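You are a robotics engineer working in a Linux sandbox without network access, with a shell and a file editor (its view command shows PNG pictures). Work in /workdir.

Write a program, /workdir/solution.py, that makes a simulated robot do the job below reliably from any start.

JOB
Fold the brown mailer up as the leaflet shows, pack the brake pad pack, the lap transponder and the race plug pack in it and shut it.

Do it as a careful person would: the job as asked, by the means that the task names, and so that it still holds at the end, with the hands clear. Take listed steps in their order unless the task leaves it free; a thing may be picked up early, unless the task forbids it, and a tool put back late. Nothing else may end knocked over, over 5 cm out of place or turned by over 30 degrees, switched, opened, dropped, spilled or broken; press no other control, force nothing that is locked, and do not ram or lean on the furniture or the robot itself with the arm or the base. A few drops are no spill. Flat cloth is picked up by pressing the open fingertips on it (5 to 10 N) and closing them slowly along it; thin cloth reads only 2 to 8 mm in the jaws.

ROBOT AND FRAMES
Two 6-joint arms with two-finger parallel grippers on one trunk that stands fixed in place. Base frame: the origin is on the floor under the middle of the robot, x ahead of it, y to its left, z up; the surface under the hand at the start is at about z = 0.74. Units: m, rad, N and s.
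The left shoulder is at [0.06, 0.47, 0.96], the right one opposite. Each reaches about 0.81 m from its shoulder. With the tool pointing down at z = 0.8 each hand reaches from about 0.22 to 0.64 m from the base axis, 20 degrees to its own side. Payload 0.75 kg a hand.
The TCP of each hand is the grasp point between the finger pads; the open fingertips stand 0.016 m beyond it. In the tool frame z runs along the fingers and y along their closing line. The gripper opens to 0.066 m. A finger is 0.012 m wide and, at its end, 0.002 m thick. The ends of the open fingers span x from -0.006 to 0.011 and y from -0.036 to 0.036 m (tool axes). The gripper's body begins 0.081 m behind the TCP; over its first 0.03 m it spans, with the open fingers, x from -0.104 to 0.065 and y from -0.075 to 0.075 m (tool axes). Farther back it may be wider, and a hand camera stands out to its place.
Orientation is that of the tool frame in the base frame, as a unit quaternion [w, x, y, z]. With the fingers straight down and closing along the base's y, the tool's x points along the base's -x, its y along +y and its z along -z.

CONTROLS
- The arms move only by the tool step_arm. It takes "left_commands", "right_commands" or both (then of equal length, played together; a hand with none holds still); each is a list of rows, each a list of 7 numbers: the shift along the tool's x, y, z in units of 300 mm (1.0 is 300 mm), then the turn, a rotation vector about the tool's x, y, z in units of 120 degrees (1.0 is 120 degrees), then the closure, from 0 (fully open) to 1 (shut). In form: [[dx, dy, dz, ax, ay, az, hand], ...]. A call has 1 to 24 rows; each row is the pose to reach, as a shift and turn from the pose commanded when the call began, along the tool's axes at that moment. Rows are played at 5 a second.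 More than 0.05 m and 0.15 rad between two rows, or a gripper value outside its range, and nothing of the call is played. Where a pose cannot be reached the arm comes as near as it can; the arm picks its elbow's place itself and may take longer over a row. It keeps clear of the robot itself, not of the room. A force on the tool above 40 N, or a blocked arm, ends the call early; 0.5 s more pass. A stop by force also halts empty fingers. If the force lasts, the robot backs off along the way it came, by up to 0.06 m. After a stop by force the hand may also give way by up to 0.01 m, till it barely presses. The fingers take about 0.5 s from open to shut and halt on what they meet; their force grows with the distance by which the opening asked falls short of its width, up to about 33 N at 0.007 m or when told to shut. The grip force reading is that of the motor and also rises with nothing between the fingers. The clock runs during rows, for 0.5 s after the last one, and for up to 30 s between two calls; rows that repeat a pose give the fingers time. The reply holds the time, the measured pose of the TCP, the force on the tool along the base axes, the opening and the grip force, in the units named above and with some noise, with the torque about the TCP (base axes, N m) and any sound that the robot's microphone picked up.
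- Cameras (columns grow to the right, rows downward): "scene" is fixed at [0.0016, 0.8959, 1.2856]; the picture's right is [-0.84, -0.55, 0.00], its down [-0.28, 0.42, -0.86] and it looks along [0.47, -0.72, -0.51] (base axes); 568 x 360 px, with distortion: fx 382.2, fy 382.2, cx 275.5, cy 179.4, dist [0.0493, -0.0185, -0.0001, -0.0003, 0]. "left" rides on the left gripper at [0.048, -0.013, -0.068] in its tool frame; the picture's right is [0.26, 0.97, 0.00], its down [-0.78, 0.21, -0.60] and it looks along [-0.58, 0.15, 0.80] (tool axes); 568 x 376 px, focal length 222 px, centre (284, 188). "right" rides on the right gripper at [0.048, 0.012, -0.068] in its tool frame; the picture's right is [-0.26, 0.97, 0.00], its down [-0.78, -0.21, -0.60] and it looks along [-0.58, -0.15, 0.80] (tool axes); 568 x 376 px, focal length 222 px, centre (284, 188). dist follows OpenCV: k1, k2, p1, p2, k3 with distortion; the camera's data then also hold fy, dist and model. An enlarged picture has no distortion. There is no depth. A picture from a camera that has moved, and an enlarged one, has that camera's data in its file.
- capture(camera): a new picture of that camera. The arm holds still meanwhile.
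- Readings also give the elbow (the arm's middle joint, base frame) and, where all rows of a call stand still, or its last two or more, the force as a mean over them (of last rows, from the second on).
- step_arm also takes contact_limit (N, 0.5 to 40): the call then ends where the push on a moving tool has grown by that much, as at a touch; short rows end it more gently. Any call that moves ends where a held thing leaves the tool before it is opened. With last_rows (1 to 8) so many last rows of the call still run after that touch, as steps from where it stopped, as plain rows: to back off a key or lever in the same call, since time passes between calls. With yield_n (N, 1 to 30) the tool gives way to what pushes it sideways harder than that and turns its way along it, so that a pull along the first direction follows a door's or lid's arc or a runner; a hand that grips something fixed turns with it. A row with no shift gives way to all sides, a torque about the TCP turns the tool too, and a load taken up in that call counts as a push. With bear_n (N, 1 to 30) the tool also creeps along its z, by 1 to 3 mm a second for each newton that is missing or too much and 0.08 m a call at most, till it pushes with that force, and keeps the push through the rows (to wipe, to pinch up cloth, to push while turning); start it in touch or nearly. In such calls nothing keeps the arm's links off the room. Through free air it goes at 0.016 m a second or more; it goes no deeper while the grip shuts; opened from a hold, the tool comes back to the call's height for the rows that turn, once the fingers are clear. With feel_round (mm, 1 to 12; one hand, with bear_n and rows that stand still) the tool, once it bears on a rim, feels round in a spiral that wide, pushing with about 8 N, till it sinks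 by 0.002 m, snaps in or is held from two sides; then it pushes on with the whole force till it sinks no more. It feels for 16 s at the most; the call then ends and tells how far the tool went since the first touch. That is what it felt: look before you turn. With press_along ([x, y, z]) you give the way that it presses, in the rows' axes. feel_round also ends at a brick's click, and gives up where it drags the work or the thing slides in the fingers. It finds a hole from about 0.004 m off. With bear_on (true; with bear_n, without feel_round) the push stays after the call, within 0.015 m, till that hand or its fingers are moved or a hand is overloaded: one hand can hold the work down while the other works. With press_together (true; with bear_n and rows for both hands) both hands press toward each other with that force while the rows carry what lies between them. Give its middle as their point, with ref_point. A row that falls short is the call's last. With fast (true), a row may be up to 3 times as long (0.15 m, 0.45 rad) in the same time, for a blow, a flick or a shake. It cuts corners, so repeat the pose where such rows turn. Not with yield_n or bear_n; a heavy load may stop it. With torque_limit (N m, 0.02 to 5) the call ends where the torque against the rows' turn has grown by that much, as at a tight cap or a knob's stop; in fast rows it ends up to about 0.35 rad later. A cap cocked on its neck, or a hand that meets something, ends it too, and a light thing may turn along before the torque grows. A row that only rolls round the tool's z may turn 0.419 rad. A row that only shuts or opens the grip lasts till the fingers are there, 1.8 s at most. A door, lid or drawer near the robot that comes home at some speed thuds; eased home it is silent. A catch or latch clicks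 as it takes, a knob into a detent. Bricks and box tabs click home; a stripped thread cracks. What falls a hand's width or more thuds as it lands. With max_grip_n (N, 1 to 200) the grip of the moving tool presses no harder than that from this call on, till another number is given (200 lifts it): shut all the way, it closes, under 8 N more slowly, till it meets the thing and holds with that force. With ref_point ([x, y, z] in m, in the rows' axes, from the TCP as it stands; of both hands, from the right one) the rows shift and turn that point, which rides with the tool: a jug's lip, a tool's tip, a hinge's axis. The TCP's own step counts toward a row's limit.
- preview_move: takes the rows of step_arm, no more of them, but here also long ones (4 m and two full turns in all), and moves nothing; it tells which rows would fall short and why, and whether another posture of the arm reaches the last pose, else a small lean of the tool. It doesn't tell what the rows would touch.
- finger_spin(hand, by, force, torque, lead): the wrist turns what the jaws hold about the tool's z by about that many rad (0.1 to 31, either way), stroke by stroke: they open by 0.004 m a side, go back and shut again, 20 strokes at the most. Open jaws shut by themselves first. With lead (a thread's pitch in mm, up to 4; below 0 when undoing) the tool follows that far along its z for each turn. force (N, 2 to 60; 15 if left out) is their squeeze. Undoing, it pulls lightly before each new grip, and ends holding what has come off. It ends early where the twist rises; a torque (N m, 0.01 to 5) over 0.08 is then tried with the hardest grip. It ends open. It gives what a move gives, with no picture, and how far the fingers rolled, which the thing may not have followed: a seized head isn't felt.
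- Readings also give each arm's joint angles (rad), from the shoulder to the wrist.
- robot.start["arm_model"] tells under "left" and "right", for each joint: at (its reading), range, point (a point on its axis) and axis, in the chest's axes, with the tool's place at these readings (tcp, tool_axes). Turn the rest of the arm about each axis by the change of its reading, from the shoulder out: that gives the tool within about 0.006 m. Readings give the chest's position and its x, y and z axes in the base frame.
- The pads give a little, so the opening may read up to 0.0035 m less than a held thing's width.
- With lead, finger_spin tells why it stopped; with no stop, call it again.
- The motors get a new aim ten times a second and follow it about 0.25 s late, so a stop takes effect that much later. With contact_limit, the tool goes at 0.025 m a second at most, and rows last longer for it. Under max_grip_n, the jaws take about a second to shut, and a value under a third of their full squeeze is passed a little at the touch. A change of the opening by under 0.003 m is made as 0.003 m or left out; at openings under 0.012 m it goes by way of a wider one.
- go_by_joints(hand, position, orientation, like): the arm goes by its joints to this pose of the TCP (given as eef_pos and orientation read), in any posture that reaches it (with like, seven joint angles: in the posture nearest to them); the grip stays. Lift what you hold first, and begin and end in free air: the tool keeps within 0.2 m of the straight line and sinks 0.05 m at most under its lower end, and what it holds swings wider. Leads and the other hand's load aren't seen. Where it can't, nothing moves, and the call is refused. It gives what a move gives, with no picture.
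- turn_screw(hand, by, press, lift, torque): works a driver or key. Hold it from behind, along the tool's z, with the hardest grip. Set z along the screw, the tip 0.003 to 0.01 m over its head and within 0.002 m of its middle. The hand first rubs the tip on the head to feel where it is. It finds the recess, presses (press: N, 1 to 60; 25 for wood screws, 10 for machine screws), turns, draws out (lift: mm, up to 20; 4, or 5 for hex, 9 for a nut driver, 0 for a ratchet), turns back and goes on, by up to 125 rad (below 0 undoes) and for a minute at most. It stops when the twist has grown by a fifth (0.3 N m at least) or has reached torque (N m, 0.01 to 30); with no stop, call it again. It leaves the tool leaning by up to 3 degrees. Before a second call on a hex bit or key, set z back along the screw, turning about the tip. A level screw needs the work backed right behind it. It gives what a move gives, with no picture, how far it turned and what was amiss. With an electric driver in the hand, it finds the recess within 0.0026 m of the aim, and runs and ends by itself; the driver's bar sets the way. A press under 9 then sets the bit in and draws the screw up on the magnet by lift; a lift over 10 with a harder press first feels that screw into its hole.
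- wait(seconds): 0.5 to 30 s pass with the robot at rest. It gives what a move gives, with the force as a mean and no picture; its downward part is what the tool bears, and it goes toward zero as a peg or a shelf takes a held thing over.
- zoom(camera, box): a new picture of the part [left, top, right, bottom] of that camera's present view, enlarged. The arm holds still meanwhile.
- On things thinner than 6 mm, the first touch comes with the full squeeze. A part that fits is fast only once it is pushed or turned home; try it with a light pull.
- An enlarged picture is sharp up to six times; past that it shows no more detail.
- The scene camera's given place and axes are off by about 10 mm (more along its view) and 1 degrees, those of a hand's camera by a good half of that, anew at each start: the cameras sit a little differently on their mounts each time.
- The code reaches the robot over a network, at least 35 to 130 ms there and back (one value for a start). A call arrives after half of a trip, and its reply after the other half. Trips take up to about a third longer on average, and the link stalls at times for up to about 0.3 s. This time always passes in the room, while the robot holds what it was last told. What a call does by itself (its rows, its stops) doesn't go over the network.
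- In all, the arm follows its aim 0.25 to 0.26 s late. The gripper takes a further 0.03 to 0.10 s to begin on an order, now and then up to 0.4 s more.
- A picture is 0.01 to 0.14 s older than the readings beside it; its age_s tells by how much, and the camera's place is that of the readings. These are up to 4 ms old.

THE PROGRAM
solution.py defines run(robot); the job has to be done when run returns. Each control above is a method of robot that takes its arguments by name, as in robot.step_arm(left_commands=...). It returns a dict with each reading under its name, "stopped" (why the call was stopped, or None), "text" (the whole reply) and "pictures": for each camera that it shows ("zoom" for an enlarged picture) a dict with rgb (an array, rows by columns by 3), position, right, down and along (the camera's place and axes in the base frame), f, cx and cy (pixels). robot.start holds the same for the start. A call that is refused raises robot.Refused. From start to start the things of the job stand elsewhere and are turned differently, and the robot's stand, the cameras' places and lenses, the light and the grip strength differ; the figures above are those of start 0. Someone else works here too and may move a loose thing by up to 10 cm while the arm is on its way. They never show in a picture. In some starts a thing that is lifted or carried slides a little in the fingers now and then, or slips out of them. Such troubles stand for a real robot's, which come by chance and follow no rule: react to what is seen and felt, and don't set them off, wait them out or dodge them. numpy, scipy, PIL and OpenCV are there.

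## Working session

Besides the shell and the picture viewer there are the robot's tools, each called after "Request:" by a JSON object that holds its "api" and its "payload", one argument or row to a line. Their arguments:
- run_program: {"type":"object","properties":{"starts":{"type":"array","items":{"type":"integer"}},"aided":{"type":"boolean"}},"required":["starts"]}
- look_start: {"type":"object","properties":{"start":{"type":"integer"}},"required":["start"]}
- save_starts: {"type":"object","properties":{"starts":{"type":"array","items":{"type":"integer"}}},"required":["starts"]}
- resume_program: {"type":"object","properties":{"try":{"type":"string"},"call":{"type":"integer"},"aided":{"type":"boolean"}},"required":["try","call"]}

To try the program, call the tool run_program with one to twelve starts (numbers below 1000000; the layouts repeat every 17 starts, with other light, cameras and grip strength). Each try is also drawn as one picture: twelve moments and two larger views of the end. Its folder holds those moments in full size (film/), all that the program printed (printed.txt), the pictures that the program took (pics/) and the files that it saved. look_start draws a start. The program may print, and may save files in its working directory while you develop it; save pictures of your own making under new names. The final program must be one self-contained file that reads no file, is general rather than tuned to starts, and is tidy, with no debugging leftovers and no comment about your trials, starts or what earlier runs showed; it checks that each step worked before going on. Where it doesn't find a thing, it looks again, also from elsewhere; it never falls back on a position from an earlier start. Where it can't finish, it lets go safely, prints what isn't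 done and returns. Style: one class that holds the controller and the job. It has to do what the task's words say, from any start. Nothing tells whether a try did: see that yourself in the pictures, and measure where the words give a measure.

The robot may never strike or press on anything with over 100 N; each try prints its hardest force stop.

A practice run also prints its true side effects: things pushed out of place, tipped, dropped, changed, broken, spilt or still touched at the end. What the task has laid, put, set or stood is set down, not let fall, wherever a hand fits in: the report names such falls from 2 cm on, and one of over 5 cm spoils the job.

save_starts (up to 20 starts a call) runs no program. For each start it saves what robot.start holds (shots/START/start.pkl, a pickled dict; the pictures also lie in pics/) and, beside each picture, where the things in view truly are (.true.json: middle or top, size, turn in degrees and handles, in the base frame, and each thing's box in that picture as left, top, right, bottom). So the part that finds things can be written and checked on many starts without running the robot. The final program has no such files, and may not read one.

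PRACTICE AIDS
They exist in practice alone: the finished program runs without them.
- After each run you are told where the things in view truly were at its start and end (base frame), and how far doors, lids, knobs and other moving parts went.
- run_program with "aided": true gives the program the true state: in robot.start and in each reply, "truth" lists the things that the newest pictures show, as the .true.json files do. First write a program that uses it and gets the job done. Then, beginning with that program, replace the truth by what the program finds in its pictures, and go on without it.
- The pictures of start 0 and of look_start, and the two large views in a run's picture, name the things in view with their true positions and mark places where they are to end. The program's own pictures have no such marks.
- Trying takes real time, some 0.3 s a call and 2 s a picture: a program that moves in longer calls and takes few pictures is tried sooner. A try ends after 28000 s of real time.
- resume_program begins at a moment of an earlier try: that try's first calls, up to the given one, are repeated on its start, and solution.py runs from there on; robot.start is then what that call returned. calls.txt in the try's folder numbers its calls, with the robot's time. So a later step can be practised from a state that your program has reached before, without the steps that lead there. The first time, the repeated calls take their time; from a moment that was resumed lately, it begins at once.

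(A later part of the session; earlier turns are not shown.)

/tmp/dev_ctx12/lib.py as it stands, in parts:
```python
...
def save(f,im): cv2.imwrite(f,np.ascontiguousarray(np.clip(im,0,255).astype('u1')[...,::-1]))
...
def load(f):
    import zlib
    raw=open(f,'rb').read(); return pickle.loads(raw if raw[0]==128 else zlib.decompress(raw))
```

View /tmp/a.png

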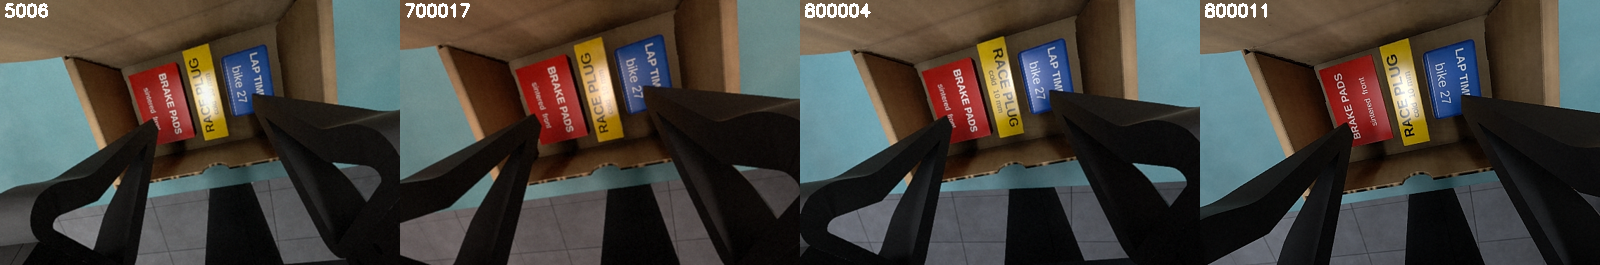

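Request:
{"api": "run_program", "payload": {
  "starts": [800007,800009,800012,800013,800014,800016,800018,800019]
}}

```text
start 800007: the program ran to its end; ended at 880 s after 484 calls; force stops 0; side effects: none; picture: runs/091_start800007/film.png
truly, at the start (base frame, m): brown mailer middle [0.316, 0.035, 0.741], turned -87.0 degrees; brake pad pack middle [0.317, 0.391, 0.748], turned -108.0 degrees; brown mailer inside top [0.32, 0.035, 0.743], turned -87.0 degrees; lap transponder middle [0.344, -0.243, 0.749], turned 98.0 degrees; race plug pack middle [0.48, -0.172, 0.751], turned 52.0 degrees; brown mailer left outer wall middle [0.311, 0.152, 0.741], turned to -0.0 degrees (shut 90.0, open 0.0); brown mailer left wall top middle [0.309, 0.185, 0.741], turned to 0.0 degrees (shut 90.0, open 0.0); brown mailer left back ear middle [0.393, 0.147, 0.741], turned to 0.0 degrees (shut 90.0, open 0.0); brown mailer left inner wall middle [0.308, 0.217, 0.741], turned to 0.0 degrees (shut 90.0, open 0.0); brown mailer left front ear middle [0.229, 0.139, 0.741], turned to -0.0 degrees (shut 90.0, open 0.0); brown mailer back wall middle [0.4, 0.038, 0.741], turned to -0.0 degrees (shut 90.0, open 0.0); brown mailer front wall middle [0.233, 0.031, 0.741], turned to 0.0 degrees (shut 90.0, open 0.0); brown mailer left lid wing middle [0.477, 0.141, 0.741], turned to 0.0 degrees (shut 90.0, open 0.0); brown mailer lid middle [0.481, 0.042, 0.741], turned to -0.0 degrees (shut 90.0, open 0.0); brown mailer right wall top middle [0.323, -0.116, 0.741], turned to 0.0 degrees (shut 90.0, open 0.0); brown mailer right inner wall middle [0.325, -0.148, 0.741], turned to 0.0 degrees (shut 90.0, open 0.0)
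truly, at the end (base frame, m): brown mailer middle [0.384, -0.003, 0.741], turned -87.0 degrees; brown mailer left wall top middle [0.379, 0.082, 0.801], turned to 80.9 degrees (shut 90.0, open 0.0); brown mailer right wall top middle [0.388, -0.088, 0.801], turned to 80.8 degrees (shut 90.0, open 0.0); brown mailer left outer wall middle [0.379, 0.086, 0.771], turned to 89.6 degrees (shut 90.0, open 0.0); brown mailer left inner wall middle [0.379, 0.079, 0.773], turned to 98.4 degrees (shut 90.0, open 0.0); brown mailer left lid wing middle [0.38, 0.073, 0.777], turned to 92.6 degrees (shut 90.0, open 0.0); brown mailer right outer wall middle [0.388, -0.091, 0.771], turned to 89.6 degrees (shut 90.0, open 0.0); brown mailer right lid wing middle [0.388, -0.079, 0.777], turned to 91.9 degrees (shut 90.0, open 0.0); brown mailer right inner wall middle [0.388, -0.084, 0.773], turned to 98.4 degrees (shut 90.0, open 0.0); brown mailer lid middle [0.384, -0.003, 0.799], turned to 90.9 degrees (shut 90.0, open 0.0); brown mailer tuck flap middle [0.332, -0.005, 0.771], turned to 88.6 degrees (shut 90.0, open 0.0); brown mailer front wall middle [0.329, -0.006, 0.771], turned to 89.3 degrees (shut 90.0, open 0.0); brown mailer back wall middle [0.437, 0.0, 0.771], turned to 91.1 degrees (shut 90.0, open 0.0); mailer leaflet middle [0.725, -0.112, 0.873], turned -103.0 degrees
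truly, parts that move: brown mailer left outer wall turns from 90 (shut) to 0 (open) degrees: -0 at the start, -0 to 90.4 on the way, 89.6 at the end; brown mailer left wall top turns from 90 (shut) to 0 (open) degrees: 0 at the start, -0.5 to 98.2 on the way, 80.9 at the end; brown mailer left back ear turns from 90 (shut) to 0 (open) degrees: 0 at the start, -29.4 to 160.4 on the way, 89.6 at the end; brown mailer left inner wall turns from 90 (shut) to 0 (open) degrees: 0 at the start, 0 to 105.4 on the way, 98.4 at the end; brown mailer left front ear turns from 90 (shut) to 0 (open) degrees: -0 at the start, -35.9 to 158.7 on the way, 89.6 at the end; brown mailer back wall turns from 90 (shut) to 0 (open) degrees: -0 at the start, -0 to 148.7 on the way, 91.1 at the end; brown mailer front wall turns from 90 (shut) to 0 (open) degrees: 0 at the start, 0 to 148.8 on the way, 89.3 at the end; brown mailer left lid wing turns from 90 (shut) to 0 (open) degrees: 0 at the start, -0.3 to 156.5 on the way, 92.6 at the end
The mailer is folded, packed and shut.

start 800009: the program ran to its end; ended at 877 s after 456 calls; force stops 0; side effects: none; picture: runs/091_start800009/film.png
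truly, at the start (base frame, m): brown mailer middle [0.357, -0.155, 0.741], turned -86.0 degrees; brake pad pack middle [0.359, 0.323, 0.748], turned 158.0 degrees; brown mailer inside top [0.361, -0.155, 0.743], turned -86.0 degrees; lap transponder middle [0.557, -0.371, 0.749], turned 133.0 degrees; race plug pack middle [0.671, -0.309, 0.751], turned 116.0 degrees; brown mailer right wall top middle [0.366, -0.306, 0.741], turned to 0.0 degrees (shut 90.0, open 0.0); brown mailer right inner wall middle [0.368, -0.338, 0.741], turned to 0.0 degrees (shut 90.0, open 0.0); brown mailer right outer wall middle [0.364, -0.273, 0.741], turned to -0.0 degrees (shut 90.0, open 0.0); brown mailer right back ear middle [0.446, -0.259, 0.741], turned to 0.0 degrees (shut 90.0, open 0.0); brown mailer right front ear middle [0.282, -0.269, 0.741], turned to -0.0 degrees (shut 90.0, open 0.0); brown mailer left inner wall middle [0.345, 0.027, 0.741], turned to 0.0 degrees (shut 90.0, open 0.0); brown mailer left wall top middle [0.347, -0.005, 0.741], turned to 0.0 degrees (shut 90.0, open 0.0); brown mailer left front ear middle [0.268, -0.052, 0.741], turned to -0.0 degrees (shut 90.0, open 0.0); brown mailer left outer wall middle [0.349, -0.038, 0.741], turned to -0.0 degrees (shut 90.0, open 0.0); brown mailer right lid wing middle [0.529, -0.243, 0.741], turned to 0.0 degrees (shut 90.0, open 0.0); brown mailer back wall middle [0.44, -0.15, 0.741], turned to -0.0 degrees (shut 90.0, open 0.0)
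truly, at the end (base frame, m): brown mailer left wall top middle [0.38, 0.083, 0.801], turned to 82.3 degrees (shut 90.0, open 0.0); brown mailer right wall top middle [0.384, -0.088, 0.801], turned to 80.7 degrees (shut 90.0, open 0.0); brown mailer left outer wall middle [0.38, 0.086, 0.771], turned to 89.6 degrees (shut 90.0, open 0.0); brown mailer left inner wall middle [0.38, 0.079, 0.772], turned to 96.9 degrees (shut 90.0, open 0.0); brown mailer right outer wall middle [0.384, -0.091, 0.771], turned to 89.6 degrees (shut 90.0, open 0.0); brown mailer left lid wing middle [0.381, 0.074, 0.777], turned to 92.0 degrees (shut 90.0, open 0.0); brown mailer right inner wall middle [0.384, -0.084, 0.773], turned to 98.5 degrees (shut 90.0, open 0.0); brown mailer right lid wing middle [0.385, -0.078, 0.777], turned to 92.4 degrees (shut 90.0, open 0.0); brown mailer lid middle [0.382, -0.002, 0.798], turned to 91.3 degrees (shut 90.0, open 0.0); brown mailer front wall middle [0.328, -0.004, 0.771], turned to 89.3 degrees (shut 90.0, open 0.0); brown mailer tuck flap middle [0.331, -0.004, 0.77], turned to 88.2 degrees (shut 90.0, open 0.0); brown mailer back wall middle [0.435, -0.001, 0.771], turned to 91.1 degrees (shut 90.0, open 0.0)
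truly, parts that move: brown mailer right wall top turns from 90 (shut) to 0 (open) degrees: 0 at the start, -0.4 to 95.8 on the way, 80.7 at the end; brown mailer right inner wall turns from 90 (shut) to 0 (open) degrees: 0 at the start, 0 to 100.7 on the way, 98.5 at the end; brown mailer right outer wall turns from 90 (shut) to 0 (open) degrees: -0 at the start, -0 to 90.4 on the way, 89.6 at the end; brown mailer right back ear turns from 90 (shut) to 0 (open) degrees: 0 at the start, -27.9 to 161 on the way, 89.5 at the end; brown mailer right front ear turns from 90 (shut) to 0 (open) degrees: -0 at the start, -42.5 to 159.5 on the way, 89.5 at the end; brown mailer left inner wall turns from 90 (shut) to 0 (open) degrees: 0 at the start, 0 to 103.7 on the way, 96.9 at the end; brown mailer left wall top turns from 90 (shut) to 0 (open) degrees: 0 at the start, -0.4 to 98 on the way, 82.3 at the end; brown mailer left front ear turns from 90 (shut) to 0 (open) degrees: -0 at the start, -42.5 to 158.8 on the way, 89.5 at the end
The mailer is folded, packed and shut.

start 800012: the program ran to its end; ended at 928 s after 485 calls; force stops 0; side effects: none; picture: runs/091_start800012/film.png
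truly, at the start (base frame, m): brown mailer middle [0.289, -0.092, 0.741], turned -91.0 degrees; brake pad pack middle [0.464, 0.287, 0.748], turned 44.0 degrees; brown mailer inside top [0.293, -0.092, 0.743], turned -91.0 degrees; lap transponder middle [0.386, -0.411, 0.749], turned -176.0 degrees; race plug pack middle [0.273, -0.49, 0.751], turned -62.0 degrees; brown mailer left outer wall middle [0.291, 0.026, 0.741], turned to -0.0 degrees (shut 90.0, open 0.0); brown mailer left wall top middle [0.292, 0.059, 0.741], turned to 0.0 degrees (shut 90.0, open 0.0); brown mailer left front ear middle [0.209, 0.018, 0.741], turned to -0.0 degrees (shut 90.0, open 0.0); brown mailer left back ear middle [0.373, 0.016, 0.741], turned to 0.0 degrees (shut 90.0, open 0.0); brown mailer front wall middle [0.206, -0.09, 0.741], turned to -0.0 degrees (shut 90.0, open 0.0); brown mailer back wall middle [0.373, -0.093, 0.741], turned to -0.0 degrees (shut 90.0, open 0.0); brown mailer left inner wall middle [0.293, 0.091, 0.741], turned to 0.0 degrees (shut 90.0, open 0.0); brown mailer left lid wing middle [0.457, 0.004, 0.741], turned to 0.0 degrees (shut 90.0, open 0.0); brown mailer lid middle [0.455, -0.094, 0.741], turned to -0.0 degrees (shut 90.0, open 0.0); brown mailer right outer wall middle [0.287, -0.21, 0.741], turned to -0.0 degrees (shut 90.0, open 0.0); brown mailer right front ear middle [0.205, -0.199, 0.741], turned to -0.0 degrees (shut 90.0, open 0.0)
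truly, at the end (base frame, m): brown mailer middle [0.378, -0.002, 0.741], turned -89.0 degrees; brown mailer left wall top middle [0.376, 0.084, 0.801], turned to 81.5 degrees (shut 90.0, open 0.0); brown mailer right wall top middle [0.38, -0.087, 0.801], turned to 81.5 degrees (shut 90.0, open 0.0); brown mailer left outer wall middle [0.376, 0.087, 0.771], turned to 89.6 degrees (shut 90.0, open 0.0); brown mailer right outer wall middle [0.381, -0.09, 0.771], turned to 89.6 degrees (shut 90.0, open 0.0); brown mailer left inner wall middle [0.376, 0.08, 0.773], turned to 97.8 degrees (shut 90.0, open 0.0); brown mailer left lid wing middle [0.377, 0.075, 0.777], turned to 90.7 degrees (shut 90.0, open 0.0); brown mailer right inner wall middle [0.38, -0.083, 0.773], turned to 97.7 degrees (shut 90.0, open 0.0); brown mailer right lid wing middle [0.381, -0.078, 0.777], turned to 92.6 degrees (shut 90.0, open 0.0); brown mailer lid middle [0.379, -0.002, 0.798], turned to 91.4 degrees (shut 90.0, open 0.0); brown mailer front wall middle [0.324, -0.003, 0.771], turned to 89.3 degrees (shut 90.0, open 0.0); brown mailer tuck flap middle [0.327, -0.003, 0.77], turned to 88.1 degrees (shut 90.0, open 0.0); brown mailer back wall middle [0.432, 0.0, 0.771], turned to 91.1 degrees (shut 90.0, open 0.0)
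truly, parts that move: brown mailer left outer wall turns from 90 (shut) to 0 (open) degrees: -0 at the start, -0 to 90.4 on the way, 89.6 at the end; brown mailer left wall top turns from 90 (shut) to 0 (open) degrees: 0 at the start, -0.4 to 98.3 on the way, 81.5 at the end; brown mailer left front ear turns from 90 (shut) to 0 (open) degrees: -0 at the start, -43.2 to 159.5 on the way, 89.9 at the end; brown mailer left back ear turns from 90 (shut) to 0 (open) degrees: 0 at the start, -28.6 to 160.1 on the way, 90 at the end; brown mailer front wall turns from 90 (shut) to 0 (open) degrees: -0 at the start, -0 to 150.6 on the way, 89.3 at the end; brown mailer back wall turns from 90 (shut) to 0 (open) degrees: -0 at the start, -0 to 148.5 on the way, 91.1 at the end; brown mailer left inner wall turns from 90 (shut) to 0 (open) degrees: 0 at the start, 0 to 108.1 on the way, 97.8 at the end; brown mailer left lid wing turns from 90 (shut) to 0 (open) degrees: 0 at the start, -0.3 to 153.7 on the way, 90.7 at the end
The mailer is folded, packed and shut.

start 800013: the program ran to its end; ended at 932 s after 508 calls; force stops 0; side effects: none; picture: runs/091_start800013/film.png
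truly, at the start (base frame, m): brown mailer middle [0.313, 0.008, 0.741], turned -106.0 degrees; brake pad pack middle [0.423, 0.289, 0.748], turned 158.0 degrees; brown mailer inside top [0.316, 0.007, 0.743], turned -106.0 degrees; lap transponder middle [0.517, -0.174, 0.749], turned -13.0 degrees; race plug pack middle [0.397, -0.292, 0.751], turned 153.0 degrees; brown mailer right back ear middle [0.361, -0.119, 0.741], turned to 0.0 degrees (shut 90.0, open 0.0); brown mailer left wall top middle [0.355, 0.153, 0.741], turned to 0.0 degrees (shut 90.0, open 0.0); brown mailer left inner wall middle [0.364, 0.184, 0.741], turned to 0.0 degrees (shut 90.0, open 0.0); brown mailer right lid wing middle [0.444, -0.133, 0.741], turned to 0.0 degrees (shut 90.0, open 0.0); brown mailer left outer wall middle [0.346, 0.122, 0.741], turned to -0.0 degrees (shut 90.0, open 0.0); brown mailer left back ear middle [0.422, 0.089, 0.741], turned to 0.0 degrees (shut 90.0, open 0.0); brown mailer right wall top middle [0.27, -0.137, 0.741], turned to 0.0 degrees (shut 90.0, open 0.0); brown mailer right inner wall middle [0.261, -0.167, 0.741], turned to 0.0 degrees (shut 90.0, open 0.0); brown mailer right outer wall middle [0.28, -0.105, 0.741], turned to -0.0 degrees (shut 90.0, open 0.0); brown mailer left front ear middle [0.264, 0.136, 0.741], turned to -0.0 degrees (shut 90.0, open 0.0); brown mailer back wall middle [0.393, -0.015, 0.741], turned to -0.0 degrees (shut 90.0, open 0.0)
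truly, at the end (base frame, m): brown mailer middle [0.374, -0.003, 0.741], turned -91.0 degrees; brown mailer left wall top middle [0.376, 0.082, 0.801], turned to 81.4 degrees (shut 90.0, open 0.0); brown mailer right wall top middle [0.373, -0.088, 0.801], turned to 81.4 degrees (shut 90.0, open 0.0); brown mailer left outer wall middle [0.376, 0.086, 0.771], turned to 89.6 degrees (shut 90.0, open 0.0); brown mailer left inner wall middle [0.376, 0.079, 0.773], turned to 97.8 degrees (shut 90.0, open 0.0); brown mailer right outer wall middle [0.373, -0.091, 0.771], turned to 89.6 degrees (shut 90.0, open 0.0); brown mailer left lid wing middle [0.376, 0.073, 0.777], turned to 93.4 degrees (shut 90.0, open 0.0); brown mailer right inner wall middle [0.373, -0.084, 0.773], turned to 97.8 degrees (shut 90.0, open 0.0); brown mailer lid middle [0.375, -0.003, 0.798], turned to 91.2 degrees (shut 90.0, open 0.0); brown mailer front wall middle [0.32, -0.002, 0.771], turned to 89.2 degrees (shut 90.0, open 0.0); brown mailer tuck flap middle [0.323, -0.002, 0.77], turned to 88.3 degrees (shut 90.0, open 0.0); brown mailer back wall middle [0.428, -0.004, 0.771], turned to 91.2 degrees (shut 90.0, open 0.0); mailer leaflet middle [0.739, -0.04, 0.873], turned -100.0 degrees
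truly, parts that move: brown mailer right back ear turns from 90 (shut) to 0 (open) degrees: 0 at the start, -32 to 161.1 on the way, 89.5 at the end; brown mailer left wall top turns from 90 (shut) to 0 (open) degrees: 0 at the start, -0.4 to 98.3 on the way, 81.4 at the end; brown mailer left inner wall turns from 90 (shut) to 0 (open) degrees: 0 at the start, 0 to 102.5 on the way, 97.8 at the end; brown mailer right lid wing turns from 90 (shut) to 0 (open) degrees: 0 at the start, 0 to 156.8 on the way, 89 at the end; brown mailer left outer wall turns from 90 (shut) to 0 (open) degrees: -0 at the start, -0 to 90.4 on the way, 89.6 at the end; brown mailer left back ear turns from 90 (shut) to 0 (open) degrees: 0 at the start, -32 to 159.7 on the way, 89.6 at the end; brown mailer right wall top turns from 90 (shut) to 0 (open) degrees: 0 at the start, -0.4 to 98.6 on the way, 81.4 at the end; brown mailer right inner wall turns from 90 (shut) to 0 (open) degrees: 0 at the start, 0 to 103 on the way, 97.8 at the end
The mailer is folded, packed and shut.

start 800014: the program ran to its end; ended at 890 s after 475 calls; force stops 0; side effects: none; picture: runs/091_start800014/film.png
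truly, at the start (base frame, m): brown mailer middle [0.362, 0.023, 0.741], turned -63.0 degrees; brake pad pack middle [0.442, 0.347, 0.748], turned -152.0 degrees; brown mailer inside top [0.366, 0.025, 0.743], turned -63.0 degrees; lap transponder middle [0.511, -0.215, 0.749], turned -81.0 degrees; race plug pack middle [0.331, -0.394, 0.751], turned -152.0 degrees; brown mailer right front ear middle [0.338, -0.111, 0.741], turned to -0.0 degrees (shut 90.0, open 0.0); brown mailer right outer wall middle [0.416, -0.082, 0.741], turned to -0.0 degrees (shut 90.0, open 0.0); brown mailer right wall top middle [0.431, -0.112, 0.741], turned to 0.0 degrees (shut 90.0, open 0.0); brown mailer front wall middle [0.288, -0.015, 0.741], turned to 0.0 degrees (shut 90.0, open 0.0); brown mailer right inner wall middle [0.445, -0.14, 0.741], turned to 0.0 degrees (shut 90.0, open 0.0); brown mailer left front ear middle [0.24, 0.083, 0.741], turned to -0.0 degrees (shut 90.0, open 0.0); brown mailer left outer wall middle [0.309, 0.128, 0.741], turned to -0.0 degrees (shut 90.0, open 0.0); brown mailer right back ear middle [0.485, -0.037, 0.741], turned to 0.0 degrees (shut 90.0, open 0.0); brown mailer left wall top middle [0.294, 0.157, 0.741], turned to 0.0 degrees (shut 90.0, open 0.0); brown mailer left inner wall middle [0.279, 0.186, 0.741], turned to 0.0 degrees (shut 90.0, open 0.0); brown mailer left back ear middle [0.386, 0.157, 0.741], turned to 0.0 degrees (shut 90.0, open 0.0)
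truly, at the end (base frame, m): brown mailer middle [0.374, -0.002, 0.741], turned -87.0 degrees; brown mailer left wall top middle [0.371, 0.083, 0.801], turned to 80.8 degrees (shut 90.0, open 0.0); brown mailer right wall top middle [0.378, -0.087, 0.801], turned to 81.7 degrees (shut 90.0, open 0.0); brown mailer left outer wall middle [0.37, 0.087, 0.771], turned to 89.6 degrees (shut 90.0, open 0.0); brown mailer left inner wall middle [0.371, 0.079, 0.773], turned to 98.4 degrees (shut 90.0, open 0.0); brown mailer right outer wall middle [0.378, -0.09, 0.771], turned to 89.6 degrees (shut 90.0, open 0.0); brown mailer left lid wing middle [0.372, 0.075, 0.777], turned to 91.0 degrees (shut 90.0, open 0.0); brown mailer right inner wall middle [0.378, -0.083, 0.773], turned to 97.6 degrees (shut 90.0, open 0.0); brown mailer right lid wing middle [0.379, -0.078, 0.777], turned to 91.9 degrees (shut 90.0, open 0.0); brown mailer lid middle [0.375, -0.002, 0.798], turned to 91.4 degrees (shut 90.0, open 0.0); brown mailer front wall middle [0.32, -0.004, 0.771], turned to 89.3 degrees (shut 90.0, open 0.0); brown mailer tuck flap middle [0.323, -0.004, 0.77], turned to 88.1 degrees (shut 90.0, open 0.0); brown mailer back wall middle [0.428, 0.001, 0.771], turned to 91.0 degrees (shut 90.0, open 0.0)
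truly, parts that move: brown mailer right front ear turns from 90 (shut) to 0 (open) degrees: -0 at the start, -42.6 to 159.9 on the way, 89.5 at the end; brown mailer right outer wall turns from 90 (shut) to 0 (open) degrees: -0 at the start, -0 to 90.4 on the way, 89.6 at the end; brown mailer right wall top turns from 90 (shut) to 0 (open) degrees: 0 at the start, -0.4 to 98.3 on the way, 81.7 at the end; brown mailer front wall turns from 90 (shut) to 0 (open) degrees: 0 at the start, 0 to 150.5 on the way, 89.3 at the end; brown mailer right inner wall turns from 90 (shut) to 0 (open) degrees: 0 at the start, 0 to 103.5 on the way, 97.6 at the end; brown mailer left front ear turns from 90 (shut) to 0 (open) degrees: -0 at the start, -42.6 to 158.6 on the way, 90 at the end; brown mailer left outer wall turns from 90 (shut) to 0 (open) degrees: -0 at the start, -0 to 90.4 on the way, 89.6 at the end; brown mailer right back ear turns from 90 (shut) to 0 (open) degrees: 0 at the start, -27.2 to 157.5 on the way, 89.5 at the end
The mailer is folded, packed and shut.

start 800016: the program ran to its end; ended at 953 s after 518 calls; force stops 0; side effects: none; picture: runs/091_start800016/film.png
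truly, at the start (base frame, m): brown mailer middle [0.332, -0.048, 0.741], turned -109.0 degrees; brake pad pack middle [0.39, 0.221, 0.748], turned 121.0 degrees; brown mailer inside top [0.336, -0.049, 0.743], turned -109.0 degrees; lap transponder middle [0.36, -0.365, 0.749], turned 113.0 degrees; race plug pack middle [0.387, -0.457, 0.751], turned -20.0 degrees; brown mailer left outer wall middle [0.37, 0.064, 0.741], turned to -0.0 degrees (shut 90.0, open 0.0); brown mailer left wall top middle [0.38, 0.095, 0.741], turned to 0.0 degrees (shut 90.0, open 0.0); brown mailer left back ear middle [0.445, 0.029, 0.741], turned to 0.0 degrees (shut 90.0, open 0.0); brown mailer left front ear middle [0.289, 0.081, 0.741], turned to -0.0 degrees (shut 90.0, open 0.0); brown mailer back wall middle [0.411, -0.075, 0.741], turned to -0.0 degrees (shut 90.0, open 0.0); brown mailer front wall middle [0.253, -0.021, 0.741], turned to 0.0 degrees (shut 90.0, open 0.0); brown mailer left inner wall middle [0.391, 0.126, 0.741], turned to 0.0 degrees (shut 90.0, open 0.0); brown mailer left lid wing middle [0.521, -0.008, 0.741], turned to 0.0 degrees (shut 90.0, open 0.0); brown mailer lid middle [0.489, -0.101, 0.741], turned to -0.0 degrees (shut 90.0, open 0.0); brown mailer right outer wall middle [0.294, -0.16, 0.741], turned to -0.0 degrees (shut 90.0, open 0.0); brown mailer right inner wall middle [0.273, -0.222, 0.741], turned to 0.0 degrees (shut 90.0, open 0.0)
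truly, at the end (base frame, m): brown mailer middle [0.386, -0.001, 0.741], turned -90.0 degrees; brown mailer left wall top middle [0.386, 0.084, 0.801], turned to 80.6 degrees (shut 90.0, open 0.0); brown mailer right wall top middle [0.385, -0.086, 0.801], turned to 80.5 degrees (shut 90.0, open 0.0); brown mailer left outer wall middle [0.386, 0.088, 0.771], turned to 89.6 degrees (shut 90.0, open 0.0); brown mailer right outer wall middle [0.385, -0.089, 0.771], turned to 89.6 degrees (shut 90.0, open 0.0); brown mailer left inner wall middle [0.386, 0.08, 0.773], turned to 98.6 degrees (shut 90.0, open 0.0); brown mailer left lid wing middle [0.387, 0.075, 0.777], turned to 92.6 degrees (shut 90.0, open 0.0); brown mailer right lid wing middle [0.386, -0.077, 0.777], turned to 91.8 degrees (shut 90.0, open 0.0); brown mailer right inner wall middle [0.385, -0.082, 0.773], turned to 98.7 degrees (shut 90.0, open 0.0); brown mailer lid middle [0.386, -0.001, 0.799], turned to 90.8 degrees (shut 90.0, open 0.0); brown mailer tuck flap middle [0.334, -0.001, 0.771], turned to 88.8 degrees (shut 90.0, open 0.0); brown mailer front wall middle [0.331, -0.001, 0.771], turned to 89.2 degrees (shut 90.0, open 0.0); brown mailer back wall middle [0.439, -0.001, 0.771], turned to 91.1 degrees (shut 90.0, open 0.0); mailer leaflet middle [0.703, -0.182, 0.873], turned -97.0 degrees
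truly, parts that move: brown mailer left outer wall turns from 90 (shut) to 0 (open) degrees: -0 at the start, -0 to 90.4 on the way, 89.6 at the end; brown mailer left wall top turns from 90 (shut) to 0 (open) degrees: 0 at the start, -0.4 to 98 on the way, 80.6 at the end; brown mailer left back ear turns from 90 (shut) to 0 (open) degrees: 0 at the start, -27.8 to 156.1 on the way, 89.5 at the end; brown mailer left front ear turns from 90 (shut) to 0 (open) degrees: -0 at the start, -36.2 to 156.2 on the way, 89.5 at the end; brown mailer back wall turns from 90 (shut) to 0 (open) degrees: -0 at the start, -0 to 148.3 on the way, 91.1 at the end; brown mailer front wall turns from 90 (shut) to 0 (open) degrees: 0 at the start, 0 to 148.9 on the way, 89.2 at the end; brown mailer left inner wall turns from 90 (shut) to 0 (open) degrees: 0 at the start, 0 to 101.8 on the way, 98.6 at the end; brown mailer left lid wing turns from 90 (shut) to 0 (open) degrees: 0 at the start, 0 to 156.9 on the way, 92.6 at the end
The mailer is folded, packed and shut.

start 800018: the program ran to its end; ended at 852 s after 464 calls; force stops 0; side effects: none; picture: runs/091_start800018/film.png
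truly, at the start (base frame, m): brown mailer middle [0.415, -0.14, 0.741], turned -20.0 degrees; brake pad pack middle [0.446, 0.355, 0.748], turned -161.0 degrees; brown mailer inside top [0.416, -0.136, 0.743], turned -20.0 degrees; lap transponder middle [0.511, -0.356, 0.749], turned -83.0 degrees; race plug pack middle [0.408, -0.334, 0.751], turned -162.0 degrees; brown mailer left lid wing middle [0.38, 0.05, 0.741], turned to 0.0 degrees (shut 90.0, open 0.0); brown mailer left back ear middle [0.341, -0.025, 0.741], turned to 0.0 degrees (shut 90.0, open 0.0); brown mailer right front ear middle [0.489, -0.255, 0.741], turned to -0.0 degrees (shut 90.0, open 0.0); brown mailer front wall middle [0.386, -0.218, 0.741], turned to 0.0 degrees (shut 90.0, open 0.0); brown mailer lid middle [0.472, 0.015, 0.741], turned to -0.0 degrees (shut 90.0, open 0.0); brown mailer back wall middle [0.444, -0.061, 0.741], turned to -0.0 degrees (shut 90.0, open 0.0); brown mailer left outer wall middle [0.304, -0.099, 0.741], turned to -0.0 degrees (shut 90.0, open 0.0); brown mailer left wall top middle [0.273, -0.088, 0.741], turned to 0.0 degrees (shut 90.0, open 0.0); brown mailer left inner wall middle [0.243, -0.077, 0.741], turned to 0.0 degrees (shut 90.0, open 0.0); brown mailer right outer wall middle [0.526, -0.181, 0.741], turned to -0.0 degrees (shut 90.0, open 0.0); brown mailer right wall top middle [0.557, -0.192, 0.741], turned to 0.0 degrees (shut 90.0, open 0.0)
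truly, at the end (base frame, m): brown mailer middle [0.382, 0.003, 0.741], turned -89.0 degrees; brown mailer left wall top middle [0.38, 0.088, 0.801], turned to 81.1 degrees (shut 90.0, open 0.0); brown mailer right wall top middle [0.383, -0.082, 0.801], turned to 80.9 degrees (shut 90.0, open 0.0); brown mailer left outer wall middle [0.38, 0.091, 0.771], turned to 89.6 degrees (shut 90.0, open 0.0); brown mailer right outer wall middle [0.383, -0.086, 0.771], turned to 89.6 degrees (shut 90.0, open 0.0); brown mailer left inner wall middle [0.381, 0.084, 0.773], turned to 98.1 degrees (shut 90.0, open 0.0); brown mailer left lid wing middle [0.381, 0.079, 0.777], turned to 92.4 degrees (shut 90.0, open 0.0); brown mailer right inner wall middle [0.383, -0.079, 0.773], turned to 98.3 degrees (shut 90.0, open 0.0); brown mailer lid middle [0.382, 0.003, 0.798], turned to 91.3 degrees (shut 90.0, open 0.0); brown mailer front wall middle [0.327, 0.002, 0.771], turned to 89.2 degrees (shut 90.0, open 0.0); brown mailer tuck flap middle [0.33, 0.002, 0.77], turned to 88.3 degrees (shut 90.0, open 0.0); brown mailer back wall middle [0.435, 0.004, 0.771], turned to 91.2 degrees (shut 90.0, open 0.0)
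truly, parts that move: brown mailer left lid wing turns from 90 (shut) to 0 (open) degrees: 0 at the start, 0 to 156.5 on the way, 92.4 at the end; brown mailer left back ear turns from 90 (shut) to 0 (open) degrees: 0 at the start, -28.2 to 159.1 on the way, 89.7 at the end; brown mailer right front ear turns from 90 (shut) to 0 (open) degrees: -0 at the start, -35.8 to 158.4 on the way, 89.5 at the end; brown mailer front wall turns from 90 (shut) to 0 (open) degrees: 0 at the start, 0 to 148.8 on the way, 89.2 at the end; brown mailer lid turns from 90 (shut) to 0 (open) degrees: -0 at the start, -7.1 to 91.3 on the way, 91.3 at the end; brown mailer back wall turns from 90 (shut) to 0 (open) degrees: -0 at the start, -0 to 148.4 on the way, 91.2 at the end; brown mailer left outer wall turns from 90 (shut) to 0 (open) degrees: -0 at the start, -0 to 90.4 on the way, 89.6 at the end; brown mailer left wall top turns from 90 (shut) to 0 (open) degrees: 0 at the start, -0.4 to 98.3 on the way, 81.1 at the end
The mailer is folded, packed and shut.

start 800019: the program ran to its end; ended at 919 s after 484 calls; force stops 0; side effects: none; picture: runs/091_start800019/film.png
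truly, at the start (base frame, m): brown mailer middle [0.333, 0.03, 0.741], turned -83.0 degrees; brake pad pack middle [0.388, 0.375, 0.748], turned 100.0 degrees; brown mailer inside top [0.337, 0.031, 0.743], turned -83.0 degrees; lap transponder middle [0.509, -0.126, 0.749], turned -85.0 degrees; race plug pack middle [0.438, -0.254, 0.751], turned 17.0 degrees; brown mailer left front ear middle [0.239, 0.128, 0.741], turned to -0.0 degrees (shut 90.0, open 0.0); brown mailer right front ear middle [0.265, -0.087, 0.741], turned to -0.0 degrees (shut 90.0, open 0.0); brown mailer left outer wall middle [0.319, 0.147, 0.741], turned to -0.0 degrees (shut 90.0, open 0.0); brown mailer left wall top middle [0.315, 0.18, 0.741], turned to 0.0 degrees (shut 90.0, open 0.0); brown mailer front wall middle [0.251, 0.02, 0.741], turned to 0.0 degrees (shut 90.0, open 0.0); brown mailer right wall top middle [0.351, -0.12, 0.741], turned to 0.0 degrees (shut 90.0, open 0.0); brown mailer right outer wall middle [0.347, -0.087, 0.741], turned to -0.0 degrees (shut 90.0, open 0.0); brown mailer right inner wall middle [0.355, -0.152, 0.741], turned to 0.0 degrees (shut 90.0, open 0.0); brown mailer left inner wall middle [0.311, 0.212, 0.741], turned to 0.0 degrees (shut 90.0, open 0.0); brown mailer left back ear middle [0.402, 0.148, 0.741], turned to 0.0 degrees (shut 90.0, open 0.0); brown mailer back wall middle [0.416, 0.04, 0.741], turned to -0.0 degrees (shut 90.0, open 0.0)
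truly, at the end (base frame, m): brown mailer middle [0.387, 0.003, 0.741], turned -89.0 degrees; brown mailer left wall top middle [0.385, 0.088, 0.801], turned to 81.0 degrees (shut 90.0, open 0.0); brown mailer right wall top middle [0.388, -0.082, 0.801], turned to 81.6 degrees (shut 90.0, open 0.0); brown mailer left outer wall middle [0.385, 0.092, 0.771], turned to 89.6 degrees (shut 90.0, open 0.0); brown mailer left inner wall middle [0.385, 0.085, 0.773], turned to 98.2 degrees (shut 90.0, open 0.0); brown mailer right outer wall middle [0.388, -0.085, 0.771], turned to 89.6 degrees (shut 90.0, open 0.0); brown mailer right lid wing middle [0.389, -0.074, 0.777], turned to 90.4 degrees (shut 90.0, open 0.0); brown mailer right inner wall middle [0.388, -0.078, 0.773], turned to 97.6 degrees (shut 90.0, open 0.0); brown mailer lid middle [0.387, 0.003, 0.798], turned to 91.4 degrees (shut 90.0, open 0.0); brown mailer front wall middle [0.332, 0.002, 0.771], turned to 89.3 degrees (shut 90.0, open 0.0); brown mailer tuck flap middle [0.335, 0.002, 0.77], turned to 88.1 degrees (shut 90.0, open 0.0); brown mailer back wall middle [0.44, 0.004, 0.771], turned to 91.0 degrees (shut 90.0, open 0.0); mailer leaflet middle [0.762, 0.073, 0.873], turned -78.0 degrees
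truly, parts that move: brown mailer left front ear turns from 90 (shut) to 0 (open) degrees: -0 at the start, -38.9 to 158 on the way, 89.8 at the end; brown mailer right front ear turns from 90 (shut) to 0 (open) degrees: -0 at the start, -38.9 to 159.9 on the way, 89.5 at the end; brown mailer left outer wall turns from 90 (shut) to 0 (open) degrees: -0 at the start, -0 to 90.4 on the way, 89.6 at the end; brown mailer left wall top turns from 90 (shut) to 0 (open) degrees: 0 at the start, -0.4 to 98.2 on the way, 81 at the end; brown mailer front wall turns from 90 (shut) to 0 (open) degrees: 0 at the start, 0 to 149.5 on the way, 89.3 at the end; brown mailer right wall top turns from 90 (shut) to 0 (open) degrees: 0 at the start, -0.4 to 98.2 on the way, 81.6 at the end; brown mailer right outer wall turns from 90 (shut) to 0 (open) degrees: -0 at the start, -0 to 90.5 on the way, 89.6 at the end; brown mailer right inner wall turns from 90 (shut) to 0 (open) degrees: 0 at the start, 0 to 102.4 on the way, 97.6 at the end
The mailer is folded, packed and shut.
```

```bash
cd /workdir; python3 - <<'EOF'
import glob,json,numpy as np,cv2
from PIL import Image
tiles=[]
for d in sorted(glob.glob('/workdir/runs/091_*')):
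    fs=sorted(glob.glob(d+'/pics/*.png')); best=None
    for f in fs[int(len(fs)*.7):]:
        j=json.load(open(f[:-4]+'.json')); p=np.array(j['position'])
        if abs(p[1])<.06 and abs(p[0]-.36)<.09 and p[2]>.86 and j['along'][2]<-.55 and abs(j['right'][1])>.8: best=f
    a=np.array(Image.open(best).convert('RGB').resize((320,212))); b=np.array(Image.open(sorted(glob.glob(d+'/film/*.png'))[-1]).convert('RGB').resize((320,212)))
    t=np.hstack([a,b]); cv2.putText(t,d.split('start')[1],(4,16),0,.55,(255,255,255),2); tiles.append(t)
Image.fromarray(np.vstack([np.hstack(tiles[k:k+2]) for k in range(0,8,2)])).save('/tmp/a.png')
EOF
cmp solution.py runs/091_start800019/solution.py && cmp solution.py dev/old/final_090.py && echo "solution.py is the tested file"
```

```text
solution.py is the tested file
```

View /tmp/a.png

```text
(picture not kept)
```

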